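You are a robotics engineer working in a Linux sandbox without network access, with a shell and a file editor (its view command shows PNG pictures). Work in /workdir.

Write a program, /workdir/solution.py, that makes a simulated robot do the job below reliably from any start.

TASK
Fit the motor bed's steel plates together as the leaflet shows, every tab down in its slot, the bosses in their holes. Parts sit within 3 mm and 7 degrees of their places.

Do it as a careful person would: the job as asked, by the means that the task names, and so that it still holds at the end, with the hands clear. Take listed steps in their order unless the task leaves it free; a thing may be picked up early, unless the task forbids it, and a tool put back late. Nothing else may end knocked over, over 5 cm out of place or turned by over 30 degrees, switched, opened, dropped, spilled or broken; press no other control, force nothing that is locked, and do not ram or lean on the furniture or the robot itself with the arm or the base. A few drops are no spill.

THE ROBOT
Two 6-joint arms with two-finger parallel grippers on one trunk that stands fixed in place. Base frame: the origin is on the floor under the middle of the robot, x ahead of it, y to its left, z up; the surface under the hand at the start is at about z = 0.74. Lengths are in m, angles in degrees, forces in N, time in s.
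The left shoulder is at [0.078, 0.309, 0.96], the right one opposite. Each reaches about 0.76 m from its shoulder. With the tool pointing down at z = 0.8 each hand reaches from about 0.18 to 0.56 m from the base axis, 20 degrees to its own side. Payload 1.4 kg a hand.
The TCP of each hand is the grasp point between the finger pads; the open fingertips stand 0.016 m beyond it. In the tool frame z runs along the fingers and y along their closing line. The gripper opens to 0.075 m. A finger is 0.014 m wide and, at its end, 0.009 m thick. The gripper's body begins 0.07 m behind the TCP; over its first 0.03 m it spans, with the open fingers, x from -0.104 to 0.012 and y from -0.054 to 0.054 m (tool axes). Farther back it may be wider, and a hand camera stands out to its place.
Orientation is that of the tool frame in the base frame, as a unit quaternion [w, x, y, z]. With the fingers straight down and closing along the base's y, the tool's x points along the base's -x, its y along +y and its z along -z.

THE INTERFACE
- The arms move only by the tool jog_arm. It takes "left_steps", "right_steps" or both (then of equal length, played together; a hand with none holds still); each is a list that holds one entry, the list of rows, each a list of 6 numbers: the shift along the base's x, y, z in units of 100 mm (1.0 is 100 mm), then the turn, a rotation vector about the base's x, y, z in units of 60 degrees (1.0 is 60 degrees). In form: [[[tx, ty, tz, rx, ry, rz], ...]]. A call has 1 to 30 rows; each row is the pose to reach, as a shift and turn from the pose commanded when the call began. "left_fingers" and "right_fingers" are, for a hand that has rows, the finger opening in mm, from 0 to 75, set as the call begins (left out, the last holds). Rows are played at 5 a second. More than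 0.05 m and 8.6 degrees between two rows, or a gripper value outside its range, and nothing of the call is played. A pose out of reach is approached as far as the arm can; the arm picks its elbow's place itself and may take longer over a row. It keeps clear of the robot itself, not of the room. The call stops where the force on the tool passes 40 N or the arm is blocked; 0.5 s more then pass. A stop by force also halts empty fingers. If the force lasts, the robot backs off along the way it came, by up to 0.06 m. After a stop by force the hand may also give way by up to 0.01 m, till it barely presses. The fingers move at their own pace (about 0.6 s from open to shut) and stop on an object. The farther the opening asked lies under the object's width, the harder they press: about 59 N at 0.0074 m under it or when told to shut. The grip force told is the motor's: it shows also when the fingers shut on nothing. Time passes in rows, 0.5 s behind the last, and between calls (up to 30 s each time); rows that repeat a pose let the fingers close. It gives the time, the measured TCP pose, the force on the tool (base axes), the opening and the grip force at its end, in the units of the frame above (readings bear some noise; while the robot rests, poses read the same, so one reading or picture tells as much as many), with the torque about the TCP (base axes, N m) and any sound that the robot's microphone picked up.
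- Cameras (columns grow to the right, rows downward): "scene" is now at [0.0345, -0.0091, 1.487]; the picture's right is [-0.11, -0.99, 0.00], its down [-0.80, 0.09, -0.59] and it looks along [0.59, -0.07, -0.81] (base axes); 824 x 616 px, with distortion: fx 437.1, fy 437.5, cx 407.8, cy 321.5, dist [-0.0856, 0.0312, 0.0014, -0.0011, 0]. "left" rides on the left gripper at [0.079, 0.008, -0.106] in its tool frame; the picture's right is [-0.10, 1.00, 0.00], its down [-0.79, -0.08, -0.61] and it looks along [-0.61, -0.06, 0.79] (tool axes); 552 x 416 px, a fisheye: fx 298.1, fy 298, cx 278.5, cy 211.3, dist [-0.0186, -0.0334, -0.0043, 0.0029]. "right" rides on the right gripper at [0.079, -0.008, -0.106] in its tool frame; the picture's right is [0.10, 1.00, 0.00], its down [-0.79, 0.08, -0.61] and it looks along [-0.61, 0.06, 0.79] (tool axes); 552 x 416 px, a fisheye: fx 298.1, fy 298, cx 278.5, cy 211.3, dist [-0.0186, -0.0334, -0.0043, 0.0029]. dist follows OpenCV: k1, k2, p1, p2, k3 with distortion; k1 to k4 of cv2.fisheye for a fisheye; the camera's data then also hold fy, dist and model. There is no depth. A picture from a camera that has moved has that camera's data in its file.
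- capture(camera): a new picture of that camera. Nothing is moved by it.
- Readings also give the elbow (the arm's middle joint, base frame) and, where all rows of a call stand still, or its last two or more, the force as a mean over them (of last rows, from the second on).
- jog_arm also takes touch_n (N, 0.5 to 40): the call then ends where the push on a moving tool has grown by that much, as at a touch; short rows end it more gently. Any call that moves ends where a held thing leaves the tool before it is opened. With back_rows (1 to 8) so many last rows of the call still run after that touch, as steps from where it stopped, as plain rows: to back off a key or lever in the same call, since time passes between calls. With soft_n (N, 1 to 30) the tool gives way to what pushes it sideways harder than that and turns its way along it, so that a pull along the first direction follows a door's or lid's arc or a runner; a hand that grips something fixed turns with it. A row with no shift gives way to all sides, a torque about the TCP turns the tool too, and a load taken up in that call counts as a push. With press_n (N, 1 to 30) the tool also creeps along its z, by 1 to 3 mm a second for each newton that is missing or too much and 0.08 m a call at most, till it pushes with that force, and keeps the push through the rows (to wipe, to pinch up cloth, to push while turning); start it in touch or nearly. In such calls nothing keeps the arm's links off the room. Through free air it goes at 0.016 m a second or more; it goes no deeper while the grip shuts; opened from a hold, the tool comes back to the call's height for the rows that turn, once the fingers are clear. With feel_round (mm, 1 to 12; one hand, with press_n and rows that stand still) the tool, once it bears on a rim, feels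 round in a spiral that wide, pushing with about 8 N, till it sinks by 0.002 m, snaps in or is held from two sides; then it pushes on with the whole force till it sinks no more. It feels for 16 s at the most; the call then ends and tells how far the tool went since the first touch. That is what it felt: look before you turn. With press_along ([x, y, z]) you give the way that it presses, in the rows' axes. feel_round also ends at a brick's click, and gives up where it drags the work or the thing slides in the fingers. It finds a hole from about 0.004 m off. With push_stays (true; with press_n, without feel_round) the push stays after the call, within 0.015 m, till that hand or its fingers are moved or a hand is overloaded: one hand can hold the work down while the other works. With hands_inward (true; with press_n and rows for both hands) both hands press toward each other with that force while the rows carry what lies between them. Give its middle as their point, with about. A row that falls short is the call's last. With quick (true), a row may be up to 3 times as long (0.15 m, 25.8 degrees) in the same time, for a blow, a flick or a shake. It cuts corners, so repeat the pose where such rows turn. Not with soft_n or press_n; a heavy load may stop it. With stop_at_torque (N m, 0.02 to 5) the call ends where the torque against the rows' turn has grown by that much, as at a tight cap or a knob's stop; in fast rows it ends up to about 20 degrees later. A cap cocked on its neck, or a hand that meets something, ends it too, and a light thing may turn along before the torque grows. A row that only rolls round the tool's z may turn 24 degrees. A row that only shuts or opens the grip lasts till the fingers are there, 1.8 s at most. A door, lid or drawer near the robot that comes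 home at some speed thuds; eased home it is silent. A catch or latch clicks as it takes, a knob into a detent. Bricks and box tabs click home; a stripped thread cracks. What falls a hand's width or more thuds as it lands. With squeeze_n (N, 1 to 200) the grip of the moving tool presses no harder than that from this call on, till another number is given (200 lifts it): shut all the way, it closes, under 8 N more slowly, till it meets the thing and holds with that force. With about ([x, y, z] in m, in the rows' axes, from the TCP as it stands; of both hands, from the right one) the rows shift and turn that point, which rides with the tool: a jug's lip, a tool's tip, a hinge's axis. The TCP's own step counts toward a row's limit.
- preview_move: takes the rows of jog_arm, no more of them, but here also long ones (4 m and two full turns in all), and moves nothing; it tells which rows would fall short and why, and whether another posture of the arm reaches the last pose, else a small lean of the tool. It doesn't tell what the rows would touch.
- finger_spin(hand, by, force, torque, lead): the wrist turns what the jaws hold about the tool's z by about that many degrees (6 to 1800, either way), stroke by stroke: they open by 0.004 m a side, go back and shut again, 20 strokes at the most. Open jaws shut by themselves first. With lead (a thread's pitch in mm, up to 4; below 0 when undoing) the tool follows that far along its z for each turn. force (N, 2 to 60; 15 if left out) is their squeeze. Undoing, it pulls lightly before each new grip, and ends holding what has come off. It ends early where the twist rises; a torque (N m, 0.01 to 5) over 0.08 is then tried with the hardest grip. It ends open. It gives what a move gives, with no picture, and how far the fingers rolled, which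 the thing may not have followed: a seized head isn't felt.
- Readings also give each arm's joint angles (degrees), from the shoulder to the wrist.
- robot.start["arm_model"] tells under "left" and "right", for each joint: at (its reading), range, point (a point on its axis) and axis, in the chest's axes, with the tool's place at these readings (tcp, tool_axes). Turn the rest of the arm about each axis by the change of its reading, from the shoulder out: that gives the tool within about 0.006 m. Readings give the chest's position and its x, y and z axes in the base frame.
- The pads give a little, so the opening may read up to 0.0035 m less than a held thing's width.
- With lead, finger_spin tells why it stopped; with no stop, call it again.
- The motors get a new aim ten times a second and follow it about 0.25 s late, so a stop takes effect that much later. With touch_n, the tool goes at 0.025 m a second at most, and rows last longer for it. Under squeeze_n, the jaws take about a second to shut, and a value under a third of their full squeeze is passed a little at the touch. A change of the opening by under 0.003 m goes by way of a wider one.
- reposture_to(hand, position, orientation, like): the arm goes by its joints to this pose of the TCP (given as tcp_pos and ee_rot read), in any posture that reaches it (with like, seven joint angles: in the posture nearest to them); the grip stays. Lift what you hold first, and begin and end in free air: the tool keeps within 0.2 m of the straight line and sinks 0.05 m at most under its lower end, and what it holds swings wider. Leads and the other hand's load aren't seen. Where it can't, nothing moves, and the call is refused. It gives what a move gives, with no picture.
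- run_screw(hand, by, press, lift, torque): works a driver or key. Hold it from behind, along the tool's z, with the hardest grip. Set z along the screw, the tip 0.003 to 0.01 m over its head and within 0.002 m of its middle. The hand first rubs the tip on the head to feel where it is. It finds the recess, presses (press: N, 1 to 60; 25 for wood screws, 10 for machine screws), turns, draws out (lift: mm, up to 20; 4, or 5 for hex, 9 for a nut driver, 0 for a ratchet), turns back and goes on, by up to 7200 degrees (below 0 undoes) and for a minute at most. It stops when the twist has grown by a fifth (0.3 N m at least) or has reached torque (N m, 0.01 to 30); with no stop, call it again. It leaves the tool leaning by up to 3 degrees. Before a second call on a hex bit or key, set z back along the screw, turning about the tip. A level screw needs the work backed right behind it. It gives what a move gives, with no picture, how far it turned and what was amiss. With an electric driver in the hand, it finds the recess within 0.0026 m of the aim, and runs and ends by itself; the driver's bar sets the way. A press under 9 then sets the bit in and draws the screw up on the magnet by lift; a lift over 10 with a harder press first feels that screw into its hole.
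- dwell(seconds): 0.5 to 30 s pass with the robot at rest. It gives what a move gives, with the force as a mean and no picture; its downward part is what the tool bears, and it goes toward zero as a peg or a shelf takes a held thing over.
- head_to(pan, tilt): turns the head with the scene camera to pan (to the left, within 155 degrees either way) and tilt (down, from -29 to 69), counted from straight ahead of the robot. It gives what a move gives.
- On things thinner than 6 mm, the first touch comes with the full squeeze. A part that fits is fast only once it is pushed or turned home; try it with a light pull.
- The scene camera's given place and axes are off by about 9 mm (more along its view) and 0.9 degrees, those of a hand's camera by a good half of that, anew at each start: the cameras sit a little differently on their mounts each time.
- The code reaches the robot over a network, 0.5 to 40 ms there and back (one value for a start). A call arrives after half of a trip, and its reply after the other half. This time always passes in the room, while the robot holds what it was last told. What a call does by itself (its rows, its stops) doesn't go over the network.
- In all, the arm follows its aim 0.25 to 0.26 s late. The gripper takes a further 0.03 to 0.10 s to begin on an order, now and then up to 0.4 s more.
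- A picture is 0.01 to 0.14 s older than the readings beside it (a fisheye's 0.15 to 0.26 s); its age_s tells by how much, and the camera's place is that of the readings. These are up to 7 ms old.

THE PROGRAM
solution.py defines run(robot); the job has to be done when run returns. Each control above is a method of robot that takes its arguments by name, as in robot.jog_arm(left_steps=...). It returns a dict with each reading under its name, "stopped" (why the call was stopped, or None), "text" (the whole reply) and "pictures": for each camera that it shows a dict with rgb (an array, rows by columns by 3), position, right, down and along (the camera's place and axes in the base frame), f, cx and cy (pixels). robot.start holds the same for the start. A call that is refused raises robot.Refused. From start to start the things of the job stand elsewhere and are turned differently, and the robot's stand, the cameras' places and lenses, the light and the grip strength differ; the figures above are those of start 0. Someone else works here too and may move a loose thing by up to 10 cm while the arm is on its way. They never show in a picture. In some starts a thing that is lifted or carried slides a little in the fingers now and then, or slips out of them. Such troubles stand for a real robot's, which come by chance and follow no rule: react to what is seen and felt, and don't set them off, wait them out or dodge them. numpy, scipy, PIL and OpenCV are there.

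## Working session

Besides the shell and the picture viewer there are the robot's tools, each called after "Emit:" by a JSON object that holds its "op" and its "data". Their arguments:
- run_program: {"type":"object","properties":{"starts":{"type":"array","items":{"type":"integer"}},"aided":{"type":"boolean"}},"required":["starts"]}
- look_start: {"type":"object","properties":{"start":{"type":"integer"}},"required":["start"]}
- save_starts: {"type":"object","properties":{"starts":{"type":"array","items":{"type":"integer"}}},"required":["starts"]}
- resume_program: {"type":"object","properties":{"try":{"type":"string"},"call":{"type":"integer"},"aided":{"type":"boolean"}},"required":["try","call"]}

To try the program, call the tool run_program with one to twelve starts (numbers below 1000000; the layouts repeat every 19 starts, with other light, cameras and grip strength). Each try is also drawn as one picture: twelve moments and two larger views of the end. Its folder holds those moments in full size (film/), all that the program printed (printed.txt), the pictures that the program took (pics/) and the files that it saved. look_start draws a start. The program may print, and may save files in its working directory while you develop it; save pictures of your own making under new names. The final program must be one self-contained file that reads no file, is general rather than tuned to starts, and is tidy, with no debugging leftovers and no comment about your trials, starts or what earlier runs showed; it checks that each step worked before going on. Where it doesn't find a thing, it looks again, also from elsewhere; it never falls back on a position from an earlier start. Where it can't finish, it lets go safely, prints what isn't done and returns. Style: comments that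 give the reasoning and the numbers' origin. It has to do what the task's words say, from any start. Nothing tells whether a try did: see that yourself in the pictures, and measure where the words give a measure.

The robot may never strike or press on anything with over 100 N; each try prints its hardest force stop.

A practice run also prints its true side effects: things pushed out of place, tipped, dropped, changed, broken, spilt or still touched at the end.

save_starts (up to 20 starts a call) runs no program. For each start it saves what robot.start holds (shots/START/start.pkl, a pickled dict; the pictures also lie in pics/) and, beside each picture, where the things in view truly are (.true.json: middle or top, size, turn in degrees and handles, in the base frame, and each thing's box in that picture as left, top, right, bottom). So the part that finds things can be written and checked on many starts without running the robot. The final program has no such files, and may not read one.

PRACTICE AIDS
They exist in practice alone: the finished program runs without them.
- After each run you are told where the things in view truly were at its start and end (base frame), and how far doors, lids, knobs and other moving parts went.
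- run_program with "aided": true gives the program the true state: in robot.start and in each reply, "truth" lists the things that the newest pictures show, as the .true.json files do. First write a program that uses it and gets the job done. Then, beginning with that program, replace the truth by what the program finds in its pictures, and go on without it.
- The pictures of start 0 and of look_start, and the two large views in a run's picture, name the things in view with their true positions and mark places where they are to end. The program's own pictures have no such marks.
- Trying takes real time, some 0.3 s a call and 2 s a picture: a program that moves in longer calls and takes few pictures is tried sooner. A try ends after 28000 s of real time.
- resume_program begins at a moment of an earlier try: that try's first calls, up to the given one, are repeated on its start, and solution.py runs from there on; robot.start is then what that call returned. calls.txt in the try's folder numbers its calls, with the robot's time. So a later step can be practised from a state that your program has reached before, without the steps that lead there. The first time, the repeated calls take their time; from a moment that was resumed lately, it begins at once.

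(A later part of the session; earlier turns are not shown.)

```bash
cd /workdir && cat src/d_arm_model.py src/e_arm.py
```

```text
# --------------------------------------------------------------------------------------
# The arm as a chain of six joints, and the hand as a set of shapes.
# --------------------------------------------------------------------------------------

# From robot.start["arm_model"], at the posture with the upper arm upright and the fingers straight down.
# The angles here count from that posture, about these axes for both arms.
JOINT_AXES = np.array([EZ, EY, EY, EY, EX, EZ])
LINKS = np.array([(0.02, 0, 0), (0, 0, 0.264), (0.245, 0, 0.06), (0, 0, -0.074), (0, 0, 0), (-0.044, 0, -0.1663)])
SHOULDER = {"left": np.array([0.06, 0.3, 0.96]), "right": np.array([0.06, -0.3, 0.96])}
DOWN = np.diag([-1.0, 1.0, -1.0])
WIDE = 75 * MM                    # the fingers' largest opening
FOREARM_SLANT = np.arctan2(LINKS[2, 0], LINKS[2, 2])
LOWEST = np.array([-140, -88, -FOREARM_SLANT / DEG, -178, -88, -118]) * DEG
HIGHEST = np.array([140, 118, 85, -2, 88, 118]) * DEG


def forward(hand, angles):
    """The tool's pose, the joints' places, and the Jacobian (shift and turn in the room's axes)."""
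    axes, at, places, spins = np.eye(3), SHOULDER[hand], [], []
    for axis, link, angle in zip(JOINT_AXES, LINKS, angles):
        places.append(at)
        spins.append(axes @ axis)
        axes = axes @ rotation(axis * angle)
        at = at + axes @ link
    places, spins = np.array(places), np.array(spins)
    return pose(at, axes @ DOWN), places, np.vstack([cross(spins, at - places).T, spins.T])


def backward(hand, tool):
    """Joint angles for a pose of the tool, elbow up; out of reach, the elbow comes out overstretched."""
    axes = tool[:3, :3] @ DOWN
    wrist = tool[:3, 3] - axes @ LINKS[5] - SHOULDER[hand]
    swing = np.arctan2(wrist[1], wrist[0])
    m = rotation(-swing * EZ) @ axes
    pitch = np.arctan2(m[0, 2], m[2, 2])
    out = np.hypot(wrist[0], wrist[1]) - LINKS[0, 0] - LINKS[3, 2] * np.sin(pitch)
    up = wrist[2] - LINKS[3, 2] * np.cos(pitch)
    upper, fore = LINKS[1, 2], np.linalg.norm(LINKS[2])
    bend = np.arccos(np.clip((out ** 2 + up ** 2 - upper ** 2 - fore ** 2) / (2 * upper * fore), -1, 1))
    lift = np.arctan2(out, up) - np.arctan2(fore * np.sin(bend), upper + fore * np.cos(bend))
    elbow = bend - FOREARM_SLANT
    return np.array([swing, lift, elbow, pitch - lift - elbow,
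                     -np.arcsin(np.clip(m[1, 2], -1, 1)), np.arctan2(m[1, 0], m[1, 1])])


def leeway(angles):
    """Degrees to the nearest joint limit. The last 12 degrees of the elbow add only 3 mm of reach and are left out."""
    return (np.minimum(angles - LOWEST - 12 * DEG * np.eye(6)[2], HIGHEST - angles)).min() / DEG


def tool_axes(yaw, pitch=0.0, roll=0.0):
    """Fingers down, camera on the near side of `yaw`; a negative pitch points the fingers away from the camera."""
    return rotation(EZ * yaw * DEG) @ rotation(EY * pitch * DEG) @ rotation(EX * roll * DEG) @ DOWN


# Where the hand cameras are meant to sit in the tool's frame (from the task; the right is the left mirrored).
MOUNT = {hand: pose((0.0795, side * 0.0077, -0.1066), orthonormal(np.array(
    [[-side * 0.098, -0.787, -0.609], [0.995, -side * 0.077, -side * 0.060], [0, -0.612, 0.791]])))
    for hand, side in zip(HANDS, (1, -1))}

# A finger from the side, in three slices with their thickness: the task's sizes, and the steps of its back as felt
# by lowering it onto an edge.
FINGER_SLICES = [([(7, 16), (-7, 16), (-7, 4.2), (-32, 4.2), (-32, -11), (7, -11)], 9),
                 ([(7, -11), (-32, -11), (-32, -13.8), (-50, -13.8), (-50, -32), (7, -32)], 18),
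                 ([(7, -32), (-70, -32), (-70, -50), (-102, -50), (-102, -70), (7, -70)], 25)]
FINGERS = {side: Shape("finger", [Prism(outline, *sorted((0, -side * thick)), along="y")
                                  for outline, thick in FINGER_SLICES], 2 * MM) for side in (1, -1)}
PALM = Shape("gripper", [Prism(rectangle(-46, 0, 116, 108), -100, -70),
                         Prism(circle(-44, 0, 64, 8), -200, -100)], 4 * MM)
CAMERA = Shape("hand camera", [Prism([(62, -112), (88, -94), (107, -122), (80, -142)], -22, 22, along="y"),
                               Prism(rectangle(26, 0, 84, 26), -122, -104)], 4 * MM)
LIMBS = {joint: Shape("arm", [Prism(rectangle(0, 0, 70, 80), -35, np.linalg.norm(LINKS[joint]) / MM + 35)], 8 * MM)
         for joint in (1, 2, 3)}

# The finger's edges that stand out against the bench in the hand's own camera (x, y from the pad, z in mm).
FINGER_LINES = [[(6.6, 0.3, 14.3), (6.6, 2.3, 14.3)],
                [(6.6, 2.5, 14.3), (6.6, 3.1, 12.3), (6.6, 5.6, -1.7), (6.6, 8, -13.7), (6.6, 11.4, -21.7), (6.6, 21.8, -46.7)],
                [(-6.3, 0, 12.3), (-14.6, 0, 3.3), (-19.7, 0, -3.7), (-34.9, 0, -27.7)]]
FINGER_WIRES = {side: Shape("finger", [], lines=[np.array(line) * [1, side, 1] for line in FINGER_LINES]) for side in (1, -1)}


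def find_mount(hand, pictures, opening):
    """The camera's pose in the tool's frame, from where the open fingers show in its pictures."""
    views = [View(picture) for picture in pictures]
    for view in views:
        view.pose = MOUNT[hand]
    wires = [Thing(FINGER_WIRES[side], shift(y=side * opening / 2)) for side in (1, -1)]
    offsets = grid(1.5 * MM, 15 * MM, 15 * MM, 33 * MM) @ MOUNT[hand][:3, :3].T     # it strays most along its view
    starts = scan([Edges(view, wires, gap=6) for view in views[:3]], [np.eye(4)], offsets, 1.5, 5, 3 * MM)
    result = best_fit(views, wires, MOUNT[hand], spreads((4, 4, 8), 0.3), (), starts, gap=2)
    return inverse(result.motion) @ MOUNT[hand]


def blank_own_hand(view, mount, opening):
    back = inverse(mount)
    outer = FINGER_LINES[0] + FINGER_LINES[1] + [(7, 25.5, -57), (9, 25.5, -70), (-20, 25.5, -70)]
    for side in (1, -1):
        for inner in ([(-50, 0, -45)] + FINGER_LINES[2][::-1], [(7, 0, -70)]):
            view.blank(apply(back, (np.array(outer + inner) * MM + [0, opening / 2, 0]) * [1, side, 1]), 3)
    rim = [(9, y, -61) for y in range(-55, 56, 10)] + [(12, y, -100) for y in (55, 20)] + [(30, 0, -106)] + [(12, y, -100) for y in (-20, -55)]
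    view.blank(apply(back, np.array(rim) * MM), 3)


def hand_things(tool, opening):
    fingers = [Thing(FINGERS[side], tool @ shift(y=side * opening / 2)) for side in (1, -1)]
    return fingers + [Thing(PALM, tool), Thing(CAMERA, tool)]


def limb_things(places):
    across = unit(cross(EZ, places[1] - places[0]))
    along = {joint: unit(places[joint + 1] - places[joint]) for joint in LIMBS}
    return [Thing(LIMBS[joint], pose(places[joint], np.c_[cross(across, z), across, z])) for joint, z in along.items()]


def own_gap(things):
    """Between the hand and its own upper arm, beyond the 10 mm that the robot insists on."""
    _, _, palm, camera, upper_arm, *_ = things
    return min(upper_arm.nearest(part.probes, 0.05) for part in (palm, camera)) - 10 * MM


class Calibration:
    """How the true tool pose follows from the joints' readings, learnt from pictures of the sole plate.

    Unknown are the shoulder's pose (6), and for each joint its zero, its give under gravity and its backlash,
    and a last small correction at the tool (6).
    """
    # Give (rad per N m) and backlash (degrees) as measured on these arms; the task tells how far the zeros stray.
    USUAL = np.r_[np.zeros(4), -0.7 * DEG, np.zeros(7), np.array([0, 0.4, 1, 6, 4, 0.5]) / 1000,
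                  np.array([-0.19, -0.04, -0.02, -0.04, -0.07, -0.04]) * DEG, np.zeros(6)]
    SPREAD = np.r_[spreads((20, 20, 6), 0.7), np.full(6, 2.5 * DEG), np.array([1, 1, 2, 3, 3, 2]) / 1000, np.full(6, 0.04 * DEG),
                   spreads(0.8, 0.25)]
    SCATTER = spreads(0.5, 0.1)   # what no such model explains

    def __init__(self, hand):
        self.hand, self.values, self.samples = hand, self.USUAL.copy(), []
        self.mount, self.unshift = MOUNT[hand], np.eye(4)
        self.covariance = np.diag(self.SPREAD ** 2)

    def _chain(self, angles, side, load):
        tool, places, slopes = forward(self.hand, angles)
        # About a kilogram each sits at the elbow, at the wrist and in the hand.
        masses = [(2, 1.0, places[2]), (3, 1.0, places[3]), (6, 1.0, apply(tool, np.array([-0.035, 0, -0.08]))),
                  (6, load, tool[:3, 3])]
        torque = sum(-9.81 * mass * cross(slopes[3:].T, at - places)[:, 2] * (np.arange(6) < joints)
                     for joints, mass, at in masses)
        v = self.values
        tool, places, slopes = forward(self.hand, angles + v[6:12] + v[12:18] * torque + v[18:24] * side)
        base = about(SHOULDER[self.hand], from_six(v[:6]))
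        return base @ tool @ from_six(v[24:]), apply(base, places), slopes, torque

    def tool(self, angles, side, load):
        return self._chain(angles, side, load)[:2]

    def camera(self, angles, side, load):
        """The camera's pose, and how it changes with each unknown."""
        tool, _, joints, torque = self._chain(angles, side, load)
        camera = tool @ self.mount

        def about_point(point, axes):
            return np.block([[axes, cross(axes.T, camera[:3, 3] - point).T], [np.zeros((3, 3)), axes]])
        joints = about_point(tool[:3, 3], np.eye(3)) @ joints
        return camera, np.hstack([about_point(SHOULDER[self.hand], np.eye(3)), joints, joints * torque, joints * side,
                                  about_point(tool[:3, 3], tool[:3, :3])])

    def learn(self, state, seen, covariance):
        """`state` is what camera() takes, `seen` where the picture put the camera."""
        self.samples.append((state, seen, np.linalg.inv(covariance + np.diag(self.SCATTER ** 2))))
        self.solve()

    def solve(self):
        used = self.samples[:12] + self.samples[12:][-40:]
        for _ in range(3 if len(used) < 12 else 1):
            matrix = np.diag(self.SPREAD ** -2.0)
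            pull = matrix @ (self.USUAL - self.values)
            for state, seen, weight in used:
                camera, slopes = self.camera(*state)
                miss = difference(seen, camera)
                weight = weight / (1 + (miss @ weight @ miss / 30) * (len(used) > 5))   # a bad picture counts less
                matrix += slopes.T @ weight @ slopes
                pull += slopes.T @ weight @ miss
            self.covariance = np.linalg.inv(matrix)
            self.values = self.values + self.covariance @ pull
        self.unshift = inverse(about(SHOULDER[self.hand], from_six(self.values[:6])))


# --------------------------------------------------------------------------------------
# Driving an arm. All moves are planned in joint angles and sent as rows of poses.
# --------------------------------------------------------------------------------------

class Trouble(Exception):
    """A step went wrong in a way that a fresh look and another try may mend."""


class Lost(Trouble):
    """A thing is not where it was believed to be. Its pose is the best guess of where to look for it."""

    def __init__(self, thing, how="is not where it was"):
        super().__init__(f"the {thing.shape.name} {how}")
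        self.thing = thing


class Link:
    """The robot, with its newest readings."""

    def __init__(self, robot):
        self.robot, self.reading = robot, robot.start

    def call(self, control, **arguments):
        self.reading = getattr(self.robot, control)(**arguments)
        return self.reading

    def picture(self, camera):
        return self.robot.capture(camera=camera)["pictures"][camera]


class Arm:
    STIFFNESS = np.array([80.0, 80.0, 80.0, 12.0, 10.0, 10.0])         # N m per rad, from the sag under a known load
    FRICTION = np.array([0.25, 0.75, 0.55, 0.4, 0.38, 0.4]) * DEG      # by this much a joint trails its command

    def __init__(self, link, hand):
        self.link, self.hand = link, hand
        self.calibration = Calibration(hand)
        self.friction = self.FRICTION.copy()
        self.trim = np.zeros(6)       # what the command needs on top of friction and load, learnt as it goes
        self.side = np.zeros(6)       # the way each joint last moved
        self.drift = np.zeros(6)      # what the newest picture showed beyond the calibration
        self.held, self.grip = None, None     # the part in the hand, and its pose in the tool's frame
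        self.newest_view = None
        self.aim = self.goal = self.angles
        self.aim_known = False

    @property
    def angles(self):
        """The joints as read, in this program's counting. They are told to 0.1 degrees only, the TCP's place more finely."""
        reading, mirror = self.link.reading, 1 if self.hand == "left" else -1
        q = np.array(reading[self.hand + "_joint angles"])[[0, 1, 3, 4, 5, 6]] - [0, 0, 90, 90, 90, 0]
        axes = forward(self.hand, q * [-mirror, 1, 1, 1, mirror, mirror] * DEG)[0][:3, :3]
        return backward(self.hand, pose(reading[self.hand + "_tcp_pos"],
                                        orthonormal(axes + 2 * from_quaternion(reading[self.hand + "_ee_rot"]))))

    @property
    def opening(self):
        return self.link.reading[self.hand + "_gripper_width"]

    @property
    def load(self):
        return self.held.shape.mass if self.held else 0.0

    def tool_at(self, angles):
        return moved(self.calibration.tool(angles, self.side, self.load)[0], self.drift)

    @property
    def tool(self):
        return self.tool_at(self.angles)

    def rough_angles(self, tool):
        """Good to half a degree, and quick."""
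        return backward(self.hand, self.calibration.unshift @ tool) - self.calibration.values[6:12]

    def angles_for(self, tool):
        """The readings at which the tool truly is at this pose."""
        angles = self.rough_angles(tool)
        for _ in range(3):
            angles = backward(self.hand, moved(forward(self.hand, angles)[0], difference(tool, self.tool_at(angles))))
        return angles

    def things(self, angles=None, opening=None):
        """The hand and the arm as shapes."""
        tool, places = self.calibration.tool(self.angles if angles is None else angles, self.side, self.load)
        return hand_things(moved(tool, self.drift), self.opening if opening is None else opening) + limb_things(places)

    def _play(self, aims, **options):
        """Send commanded angles, one row each."""
        while len(aims):
            origin = forward(self.hand, self.aim)[0]
            rows = np.array([difference(forward(self.hand, aim)[0], origin) for aim in aims[:30]])
            rows = rows[:max(1, np.sum(np.cumsum(np.linalg.norm(rows[:, 3:], axis=1) > 100 * DEG) == 0))]
            steps = {self.hand + "_steps": [(rows / np.repeat([0.1, 60 * DEG], 3)).tolist()]}
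            reply = self.link.call("jog_arm", **steps, **options)
            self.aim, aims = aims[len(rows) - 1], aims[len(rows):]
            if reply["stopped"] or "short by" in reply["text"]:
                self.aim = self.goal = self.angles
                self.aim_known = False
                self.check_hold()
                raise Trouble(f"the {self.hand} arm: {reply['stopped'] or 'the pose is out of reach'}")
            self.check_hold()

    def check_hold(self):
        if self.held and (self.opening < 2 * MM or "left the tool" in (self.link.reading.get("stopped") or "")):
            thing, self.held = self.held, None
            thing.pose = self.tool @ self.grip
            self.goal = self.angles
            raise Lost(thing, "slipped out of the fingers")

    def renew_aim(self):
        """After a stop the commanded pose is known only roughly; a move to where the arm is sets it anew."""
        here = forward(self.hand, self.angles)[0]
        try:
            self.link.call("reposture_to", hand=self.hand, position=here[:3, 3].tolist(),
                           orientation=to_quaternion(here[:3, :3]), like=list(self.link.reading[self.hand + "_joint angles"]))
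        except self.link.robot.Refused:
            return
        self.aim, self.goal, self.aim_known = backward(self.hand, here), self.angles, True

    def follow(self, path, push=None, bear=1.0, fingers=None, shake=None):
        """Go through these readings, one row each.

        The joints are soft, so the command leads each by its friction, and by the bend that the load (`bear` of it)
        and the wanted `push` (force and the point where it acts, one pair a row) will cause. With `shake` (one number
        a row, in units of the friction) the command goes to and fro instead, so that the joints cannot stick.
        """
        aims, last = [], self.aim
        for row, angles in enumerate(path):
            self.side = np.clip(self.side + (angles - self.goal) / (0.06 * DEG), -1, 1) * (shake is None)
            lead = self.side * self.friction if shake is None else (-1) ** row * shake[row] * self.FRICTION * [1, 1, -1, 1, 1, 1]
            self.goal = angles
            tool, _, slopes = forward(self.hand, angles)
            forces = [] if push is None else [(push[row][0], apply(tool, push[row][1]))]
            if self.held:
                forces.append((EZ * 9.81 * self.load * bear, apply(tool @ self.grip, self.held.shape.middle)))
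            wrench = sum((np.r_[force, cross(at - tool[:3, 3], force)] for force, at in forces), np.zeros(6))
            aim = angles + lead + self.trim + slopes.T @ wrench / self.STIFFNESS
            aim = np.clip(aim, LOWEST + np.array([1, 1, 4, 1, 1, 1]) * DEG, HIGHEST - DEG / 2)
            aims += self.between(last, aim, 45 * MM, 7.5)
            last = aim
        self._play(aims, **({} if fingers is None else {self.hand + "_fingers": float(fingers / MM)}))

    def between(self, start, end, step, degrees, ease=False):
        """Angles from start to end, so close that the tool moves `step` and turns `degrees` at most."""
        poses = [forward(self.hand, start + (end - start) * t)[0] for t in np.linspace(0, 1, 5)]
        pace = 4 * max(np.linalg.norm(difference(a, b).reshape(2, 3), axis=1) @ np.diag([1 / step, 1 / (degrees * DEG)]) @ axis
                       for a, b in zip(poses, poses[1:]) for axis in np.eye(2))
        count = int(pace * (1.35 if ease else 1.05)) + (2 if ease else 1)
        t = np.arange(1, count + 1) / count
        if ease:                  # gentle at both ends, so that nothing held is shaken
            t = t - 0.55 * np.sin(2 * np.pi * t) / (2 * np.pi)
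        return [start + (end - start) * share for share in t]

    def glide(self, end, step):
        """Straight to this pose of the tool, by `step` and 4 degrees a row at most."""
        start = self.tool_at(self.goal)
        change = difference(end, start)
        count = 1 + int(max(np.linalg.norm(change[:3]) / step, np.linalg.norm(change[3:]) / (4 * DEG)))
        self.follow([self.angles_for(moved(start, change * (i + 1) / count)) for i in range(count)])

    def learn_lag(self, rate):
        """In free air, whatever the joints still miss goes into the next commands."""
        miss = np.clip(self.goal - self.angles, -1.5 * DEG, 1.5 * DEG)
        self.trim = self.trim + rate * miss
        self.friction = np.clip(self.friction + 0.12 * miss * self.side, 0.5 * self.FRICTION, 1.8 * self.FRICTION)

    def steady(self, tool, within, size=2.2):
        """Come to rest at this pose in free air. A shake that dies away leaves each joint within about 0.06 degrees."""
        goal = self.angles_for(tool)
        self.follow(self.between(self.goal, goal, 8 * MM, 2.5))
        for _ in range(4):
            self.side = np.zeros(6)
            goal = self.angles_for(tool)
            self.follow([goal] * 18, shake=np.r_[np.linspace(size, 0.8, 16), 0, 0])
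            self.trim = self.trim + 0.7 * np.clip(goal - self.angles, -DEG, DEG)
            miss = difference(self.tool, tool)
            if np.linalg.norm(miss[:3]) + 0.05 * np.linalg.norm(miss[3:]) < within:
                break
```

```bash
cd /workdir && cat src/f_bench.py src/g_survey.py
```

```text
# --------------------------------------------------------------------------------------
# The bench: what is known to be where, and looking and moving about on it.
# --------------------------------------------------------------------------------------

TALLEST = TABLE + 0.085           # the plates in their stands, and the finished work, are a little lower than this


def note(*words):
    print(*words, flush=True)


def other(hand):
    return HANDS[hand == "left"]


def viewpoint(hand, target, yaw, pitch, distance, roll=0.0, aside=0.0):
    """The tool's pose from which the target shows 17 degrees above the picture's middle, clear of the fingers."""
    camera = pose(axes=tool_axes(yaw, pitch, roll)) @ MOUNT[hand]
    sight = camera[:3, :3] @ rotation(EY * aside * DEG) @ rotation(EX * 17 * DEG) @ EZ
    return pose(target - sight * distance, camera[:3, :3]) @ inverse(MOUNT[hand])


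class Bench:
    """The sole plate, where the first scene picture puts it, is the measure of all places."""

    def __init__(self, robot):
        self.link = Link(robot)
        self.arms = {hand: Arm(self.link, hand) for hand in HANDS}
        self.sole = None
        self.fitted = []          # parts that are in their places
        self.loose = []           # parts that are not
        self.missing = []         # parts that have to be looked for
        self.fixtures = [Thing(DECK, np.eye(4))]      # later also the leaflet, the stands, the rest and the block
        self.floor = TALLEST      # while it is not known what stands where, the arms stay above this
        self.wall = 0.72
        self.scene_error = np.eye(4)

    @property
    def things(self):
        return ([self.sole] if self.sole else []) + self.fitted + self.loose + self.fixtures

    @property
    def region(self):
        """Two corners of the part of the bench that the arms work on."""
        return np.array([(0.16, -0.66), (self.wall, 0.66)])

    def obstacles(self, arm):
        """All that this arm and its load must keep clear of."""
        things = [thing for thing in self.things if thing is not arm.held]
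        return Obstacles(things, self.wall, self.floor, self.arms[other(arm.hand)].things())

    # ---- moving ----

    def clearance(self, arm, angles, obstacles, opening=None):
        things = arm.things(angles, opening)
        if arm.held:
            things.append(Thing(arm.held.shape, things[2].pose @ arm.grip))
        return min(obstacles.clearance(things), own_gap(things))

    def route(self, arm, goal, opening=None):
        """Postures to go through, by the joints, to reach the goal without touching anything."""
        obstacles, start = self.obstacles(arm), arm.goal
        need = min(20 * MM, *(self.clearance(arm, end, obstacles, opening) - 2 * MM for end in (start, goal)))

        def raised(angles, by):
            angles = arm.angles_for(shift(z=by) @ arm.tool_at(angles))
            return np.clip(angles, LOWEST + np.array([3, 3, 14, 3, 3, 3]) * DEG, HIGHEST - 3 * DEG)
        detours = [[]] + [vias for by in (0.04, 0.1) for vias in
                          ([raised(start, by)], [raised(goal, by)], [raised(start, by), raised(goal, by)])]
        detours.append([raised(start, 0.1), self.parking(arm), raised(goal, 0.1)])
        for vias in detours:
            stops = [start, *vias, goal]
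            if all(self.clearance(arm, angles, obstacles, opening) >= need
                   for a, b in zip(stops, stops[1:]) for angles in arm.between(a, b, 20 * MM, 6)):
                return stops[1:]
        return None

    def travel(self, arm, goal, fingers=None):
        if not arm.aim_known:
            arm.renew_aim()
        stops = self.route(arm, goal, fingers)
        if stops is None:
            raise Trouble(f"no clear way for the {arm.hand} arm")
        step = 30 * MM if arm.held else 40 * MM
        path = [angles for a, b in zip([arm.goal] + stops, stops) for angles in arm.between(a, b, step, 6.5, ease=True)]
        arm.drift = np.zeros(6)
        # The last rows stand still, as a hand's picture is a quarter of a second old when it comes.
        arm.follow(path + [goal] * 2, fingers=fingers)
        arm.learn_lag(0.2)

    def parking(self, arm):
        side = 1 if arm.hand == "left" else -1
        return backward(arm.hand, pose((0.22, side * 0.55, 0.96), tool_axes(side * 30, -10)))

    def park(self, arm):
        if np.abs(arm.goal - self.parking(arm)).max() > DEG:
            self.travel(arm, self.parking(arm))

    # ---- looking ----

    def register(self, view, spread):
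        """Correct the camera's pose by the sole plate and what is fitted on it; the fit, if they show well enough."""
        anchors, frame = [self.sole] + self.fitted, pose(view.eye)
        edges = Edges(view, anchors, self.things)
        if len(edges) < 100:
            return None
        middle = edges.points.mean(0)
        doubt = np.linalg.norm(spread[:3]) + np.linalg.norm(spread[3:]) * np.linalg.norm(middle - view.eye)
        result = fit([view], anchors, frame, spread, self.things) if doubt < 6 * MM else None
        if result is None or result.support < 0.5:
            wide = np.clip(1.5 * doubt, 10 * MM, 56 * MM)
            turns = [0] + both_ways(3, 6) if doubt > 12 * MM else [0]
            depths = [0] + both_ways(0.012) if doubt > 12 * MM else [0]
            motions = [about(middle, turn(EZ, a)) @ pose(unit(middle - view.eye) * d) for a in turns for d in depths]
            starts = scan([edges], motions, grid(2 * MM, wide, wide) @ view.pose[:3, :2].T, 2.0)
            result = best_fit([view], anchors, frame, np.maximum(spread, spreads(2, 0.4)), self.things, starts,
                              reach=(6, 4, 2.5, 1.5, 1, 1))
        if result.support < 0.4 or result.count < 80:
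            return None
        view.pose = inverse(result.motion) @ view.pose
        return result

    def look(self, camera):
        """A new picture, with the camera's pose as well as it can be known."""
        picture = self.link.picture(camera)
        view = View(picture)
        view.picture = picture
        view.blockers = [thing for hand in HANDS if hand != camera for thing in self.arms[hand].things()]
        if camera == "scene":
            view.pose = view.told @ self.scene_error
            view.anchored = self.sole is not None and self.register(view, spreads(1, 0.15)) is not None
            return view
        arm = self.arms[camera]
        calibration = arm.calibration
        state = (arm.angles, arm.side, arm.load)
        view.pose, slopes = calibration.camera(*state)
        blank_own_hand(view, calibration.mount, arm.opening)
        arm.newest_view = view
        spread = 1.5 * np.sqrt(np.diag(slopes @ calibration.covariance @ slopes.T) + calibration.SCATTER ** 2)
        if arm.held:
            arm.held.pose = view.pose @ inverse(calibration.mount) @ arm.grip
        result = self.register(view, spread)
        view.anchored = result is not None
        if view.anchored and np.all(np.diag(result.covariance) < spreads(1.0, 0.25) ** 2):
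            calibration.learn(state, view.pose, result.covariance)
        tool = view.pose @ inverse(calibration.mount)
        arm.drift = difference(tool, calibration.tool(*state)[0])
        if arm.held:
            arm.held.pose = tool @ arm.grip
        return view

    def look_at(self, arm, target, yaw, pitch, roll=0.0):
        """A picture of the target from about this side, as near as is safe; none if the arm cannot get there."""
        obstacles = self.obstacles(arm)
        for distance, more in itertools.product((0.26, 0.3, 0.34, 0.38), (0, -10, -20)):
            goal = arm.angles_for(viewpoint(arm.hand, target, yaw, pitch + more, distance, roll))
            if leeway(goal) > 4 and self.clearance(arm, goal, obstacles, WIDE) >= Obstacles.FAR and self.route(arm, goal, WIDE):
                self.travel(arm, goal, fingers=WIDE)
                return [self.look(arm.hand)]
        return []

    def find_sole(self):
        for pan, tilt in ((0, 58), (12, 50), (-12, 64)):
            self.link.call("head_to", pan=pan, tilt=tilt)
            view = self.look("scene")
            level = shift(z=TABLE + 8 * MM)
            turns = [turn(EZ, a) @ level for a in range(-90, 90, 3)]
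            fits = []
            edge_map = EdgeMap([view], ((0.16, -0.45), (0.8, 0.45)))
            for _, place in edge_map.find(*top_edges([Thing(SOLE, np.eye(4))], 200), turns, 4, 12 * MM):
                sole = Thing(SOLE, place)
                # The camera is off by about 9 mm and 0.9 degrees; seen from the plate, that is a tilt and a lift.
                result = fit([view], [sole], place, spreads((5, 5, 12), (0.9, 0.9, 3)), reach=(5, 4, 2.5, 1.5, 1, 1))
                fits.append((result.evidence, result.support, result.motion @ place))
            _, support, seen = max(fits, key=lambda entry: entry[0])
            if support > 0.4:
                spot = view.on_level(view.project(seen[:3, 3]), level[2, 3])
                self.sole = Thing(SOLE, pose(spot) @ turn(EZ, heading(seen[:3, 0])))
                view.pose = self.sole.pose @ inverse(seen) @ view.pose
                self.scene_error = inverse(view.told) @ view.pose
                return view
        raise Trouble("the sole plate is not to be seen")

    def calibrate(self, arm):
        """Look at the sole plate from postures like those of the work. The pictures also serve the survey."""
        side = 1 if arm.hand == "right" else -1
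        middle, views, first = self.sole.pose[:3, 3], [], self.link.robot.start["pictures"][arm.hand]
        arm.calibration.mount = find_mount(arm.hand, [first], arm.opening)
        # Shift of the aim from the plate's middle (ahead, outward), then yaw, pitch and roll in degrees.
        for number, (ahead, outward, yaw, pitch, roll) in enumerate((
                (0, 0, 35, -10, 0), (-0.03, 0, 100, -5, 10), (0.08, -0.05, 60, -40, -10), (0.18, 0, 25, -35, 0),
                (0.18, 0.16, 15, -35, 0), (0, 0.06, -15, -5, -12), (0, 0.2, 0, -15, 10), (0, 0.26, 70, -25, 0))):
            views += self.look_at(arm, middle + [ahead, -side * outward, 0], side * yaw, pitch, side * roll)
            if number == 3:       # against several backgrounds the fingers show best
                arm.calibration.mount = find_mount(arm.hand, [first] + [view.picture for view in views], arm.opening)
                arm.calibration.solve()
        self.park(arm)
        return views


# --------------------------------------------------------------------------------------
# Finding the parts.
# --------------------------------------------------------------------------------------

def standing(shape, x, y):
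    """A plate in the groove at y of a stand, its lowest point on the 8 mm board."""
    return Thing(shape, shift(x * MM, y * MM, 8 * MM - shape.box[0, 2]))


STANDS = {SHORT_STAND: [standing(END_RIB, 0, y) for y in both_ways(78)] + [standing(MIDDLE_RIB, 0, y) for y in both_ways(26)],
          LONG_STAND: [standing(LONG_RIB, 0, y) for y in (0, -55)] + [standing(EYE, x, 55) for x in both_ways(50)]}
FLAT = spreads((6, 6, 0), (0, 0, 3))
CONVINCING = 0.55                 # true fits find 0.6 to 0.9 of their edges, false ones about 0.3


def placed(things, place):
    return [Thing(thing.shape, place @ thing.pose) for thing in things]


def clearest(views, point, count):
    """The views that show this point largest."""
    seeing = [view for view in views if (point - view.eye) @ view.pose[:3, 2] > 0 and view.shows(view.project(point))]
    return sorted(seeing, key=lambda view: np.linalg.norm(point - view.eye) / view.focal[0])[:count]


def refit(views, thing, others, spread, frame, motions=None, offsets=None):
    """Fit a thing near where it is believed to be, and move it there. Motions and offsets widen the search."""
    gap, hits = 2 if thing.shape in (BOSS, EYE) else 3, [(0, np.eye(4))]
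    if offsets is not None:
        hits += scan([Edges(view, [thing], others, gap) for view in views], motions or [np.eye(4)], offsets, 1.5, apart=3 * MM)
    result = best_fit(views, [thing], frame, spread, others, hits, reach=(6, 4, 2.5, 1.5, 1, 1), gap=gap)
    thing.pose = result.motion @ thing.pose
    return result


def find_fixture(edge_map, things, yaws, known):
    """The pose at which these things, which stand level on the bench, match best, and the fit there."""
    poses = [shift(z=TABLE) @ turn(EZ, yaw) for yaw in yaws]
    fits = []
    for _, place in edge_map.find(*top_edges(things, 110), poses, 4, 12 * MM):
        result = fit(clearest(edge_map.views, place[:3, 3], 5), placed(things, place), place, FLAT, known,
                     reach=(6, 4, 4, 2.5, 1.5, 1), gap=5)
        fits.append((result.motion @ place, result))
    return max(fits, key=lambda entry: entry[1].support * min(entry[1].count, 300))


def find_leaflet(view, sole):
    """It stands somewhere behind the work and leans back by 30 degrees."""
    foot = pose(sole.pose[:3, 3] + [0.37, 0, -8 * MM])
    leaflet = Thing(LEAFLET, foot @ turn(EY, -60))
    turns = [about(foot[:3, 3], turn(EZ, yaw)) for yaw in range(-16, 17, 2)]
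    starts = scan([Edges(view, [leaflet])], turns, grid(4 * MM, 0.12, 0.2, 0), 2.0)
    leaflet.pose = best_fit([view], [leaflet], foot, spreads((100, 100, 2), (0, 2, 10)), (), starts).motion @ leaflet.pose
    return leaflet


def resting(shape, roll, pitch, base, yaws):
    """Poses over the origin with the shape tilted so (degrees), and its lowest point `base` mm above the bench."""
    tilt = turn(EY, pitch) @ turn(EX, roll)
    return [shift(z=TABLE + base * MM - apply(tilt, shape.points)[:, 2].min()) @ turn(EZ, yaw) @ tilt for yaw in yaws]


def settle(views, thing, others):
    """Fit a roughly placed part; how well it then matches (0 if it sinks into another thing or floats)."""
    spread, gap = {RAIL: (spreads(5, (10, 4, 3)), 4), BOSS: (spreads(3, (2, 2, 8)), 2)}.get(thing.shape, (spreads(5, (8, 6, 4)), 3))
    frame = pose(thing.middle, None if thing.shape is BOSS else thing.pose[:3, :3])
    result = fit(clearest(views, thing.middle, 5), [thing], frame, spread, others, reach=(5, 3.5, 2.5, 1.5, 1), gap=gap)
    thing.pose = result.motion @ thing.pose
    if result.count < 40 or thing.overlaps(others) or abs(Obstacles(others).clearance([thing])) > 3 * MM:
        return 0.0
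    if thing.shape is BOSS:
        return result.support
    # A seam in the bench would do for the long edges, so the short ones have to match as well.
    long = np.abs(np.vstack([edges.tangents for edges in result.sets]) @ thing.pose[:3, 0]) > 0.8
    return min(result.each[group].sum() / (group.sum() + 4) for group in (long, ~long))


def distinct(found):
    """Of (match, thing) pairs, the best that leave each other room."""
    kept = []
    for match, thing in sorted(found, key=lambda entry: -entry[0]):
        if match > 0 and not thing.overlaps([t for _, t in kept]):
            kept.append((match, thing))
    return kept


# How a rail or a plate may come to lie, the likeliest first: roll, pitch and the height of its lowest point. The sole
# plate is 8 mm high, the block and the rest about 13, the stands 26 and the ribs in their places 64.
RAIL_LIES = [(0, 0, 8), (0, 0, 0), (0, 0, 13), (25, 0, 1), (0, 8, 0), (0, 0, 66), (0, 0, 26), (0, 16, 2), (0, 24, 4), (0, 32, 4),
             (50, 0, 2), (90, 0, 2)]
PLATE_LIES = ([(90, 0, base) for base in (0, 8, 26, 64)] + [(0, 0, 8)]
              + [(roll, 0, base) for roll in (70, 110, 50, 130, 30, 15, 155, 180) for base in (4, 20)]
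              + [(roll, pitch, 3) for pitch in (12, 24, 38) for roll in (90, 65, 115, 0)])


def find_flat_part(views, shape, known, region):
    """The likeliest rail or plate that is not among the known things, and how well it matches."""
    edge_map, best = EdgeMap(views, region, known), (0.0, None)
    for lie in RAIL_LIES if shape is RAIL else PLATE_LIES:
        poses = resting(shape, *lie, range(0, 360, 4 if shape is RAIL else 6))
        edges = top_edges([Thing(shape, poses[0])], 70)
        for _, motion in edge_map.find(*edges, [place @ inverse(poses[0]) for place in poses], 4, 15 * MM):
            thing = Thing(shape, motion @ poses[0])
            best = max(best, (settle(views, thing, known), thing), key=lambda entry: entry[0])
            if best[0] > 0.62:
                return best
    return best


def surfaces(spot, things):
    """Heights over the bench of what a small thing near this spot may rest on."""
    columns = spot + grid(8 * MM, 8 * MM, 8 * MM)
    levels = np.arange(0.5, 80) * MM
    points = np.c_[np.repeat(columns, len(levels), 0), np.tile(TABLE + levels, len(columns))]
    inside = np.any([thing.shape.distance(apply(inverse(thing.pose), points)) < 0 for thing in things], 0)
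    tops = (inside.reshape(len(columns), -1) * (levels + 0.5 * MM)).max(1)
    heights, votes = np.unique(np.round(tops / (4 * MM)) * 4 * MM, return_counts=True)
    return heights[np.argsort(-votes)[:2]]


def boss_at(views, spot, known, reach=13 * MM):
    """The likeliest boss near a spot, on its spigot, on its side or on its head, and how well it matches."""
    views, offsets = clearest(views, np.r_[spot, TABLE + 12 * MM], 4), grid(1.5 * MM, reach, reach, 0)
    near = [thing for thing in known if np.linalg.norm(thing.middle[:2] - spot) < thing.shape.radius + 0.12]
    best = (0.0, None)
    for tilt, yaws in ((0, [0]), (90, range(0, 360, 20)), (180, [0])):
        hits = []
        for height in surfaces(spot, known):
            for place in resting(BOSS, 0, tilt, height / MM, yaws):
                boss = Thing(BOSS, shift(*spot) @ place)
                sets = [Edges(view, [boss], near, 2) for view in views]
                hits += [(score, motion @ boss.pose) for score, motion in scan(sets, [np.eye(4)], offsets, 1.0, 1)]
        for _, place in sorted(hits, key=lambda hit: -hit[0])[:3]:
            boss = Thing(BOSS, place)
            # A boss on its head looks much like one on its spigot, and is far less likely.
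            best = max(best, (settle(views, boss, known) - 0.06 * (tilt == 180), boss), key=lambda entry: entry[0])
        if best[0] > 0.67:
            break
    return best


def find_bosses(views, known, count, region):
    found = []
    for spot in EdgeMap(views, region, known).spots(count + 7):
        found = distinct(found + [boss_at(views, spot, known)])
        if sum(match > 0.6 for match, _ in found) >= count:
            break
    return found


def find_parts(views, shape, known, count, region):
    """Up to so many parts of one shape, as (match, thing) pairs."""
    if shape is BOSS:
        return find_bosses(views, known, count, region)[:count]
    found = []
    for _ in range(count):
        found = distinct(found + [find_flat_part(views, shape, known + [thing for _, thing in found], region)])
    return found


def survey(bench):
    """Find everything on the bench, and learn on the way where the hands truly go."""
    for arm in bench.arms.values():
        bench.park(arm)
    views = [bench.find_sole()]
    for arm in bench.arms.values():
        views += bench.calibrate(arm)
    leaflet = find_leaflet(views[0], bench.sole)
    bench.wall = leaflet.pose[0, 3] + 0.04
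    known = [bench.sole, leaflet]
    for shape, turns in ((SHORT_STAND, 180), (LONG_STAND, 360), (REST, 180), (BLOCK, 180)):
        things = [Thing(shape, np.eye(4))] + STANDS.get(shape, [])
        place, result = find_fixture(EdgeMap(views, bench.region, known), things, range(0, turns, 3), known)
        known += placed(things, place)
        trace(shape.name, place[:3, 3], result.support)  #DEV
    for thing in known:
        if thing.shape in PLATES:     # they lean in their grooves
            result = refit(clearest(views, thing.middle, 5), thing, known, spreads((4, 1, 0.3), (5, 0.2, 0.7)), thing.pose)
            trace(thing.shape.name, result.six * UNITS, result.support)  #DEV
    for shape, count in ((RAIL, 2), (BOSS, 4)):
        found = find_parts(views, shape, known, count, bench.region)
        trace(*[(t.shape.name, t.middle.round(3), round(m, 2)) for m, t in found])  #DEV
        found += [(0, Thing(shape, bench.sole.pose)) for _ in range(count - len(found))]
        known += [thing for match, thing in found if match >= CONVINCING]
        bench.missing += [thing for match, thing in found if match < CONVINCING]
    bench.loose = [thing for thing in known if thing.shape in PARTS]
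    bench.fixtures += [thing for thing in known[1:] if thing.shape not in PARTS]
    bench.floor = TABLE
```

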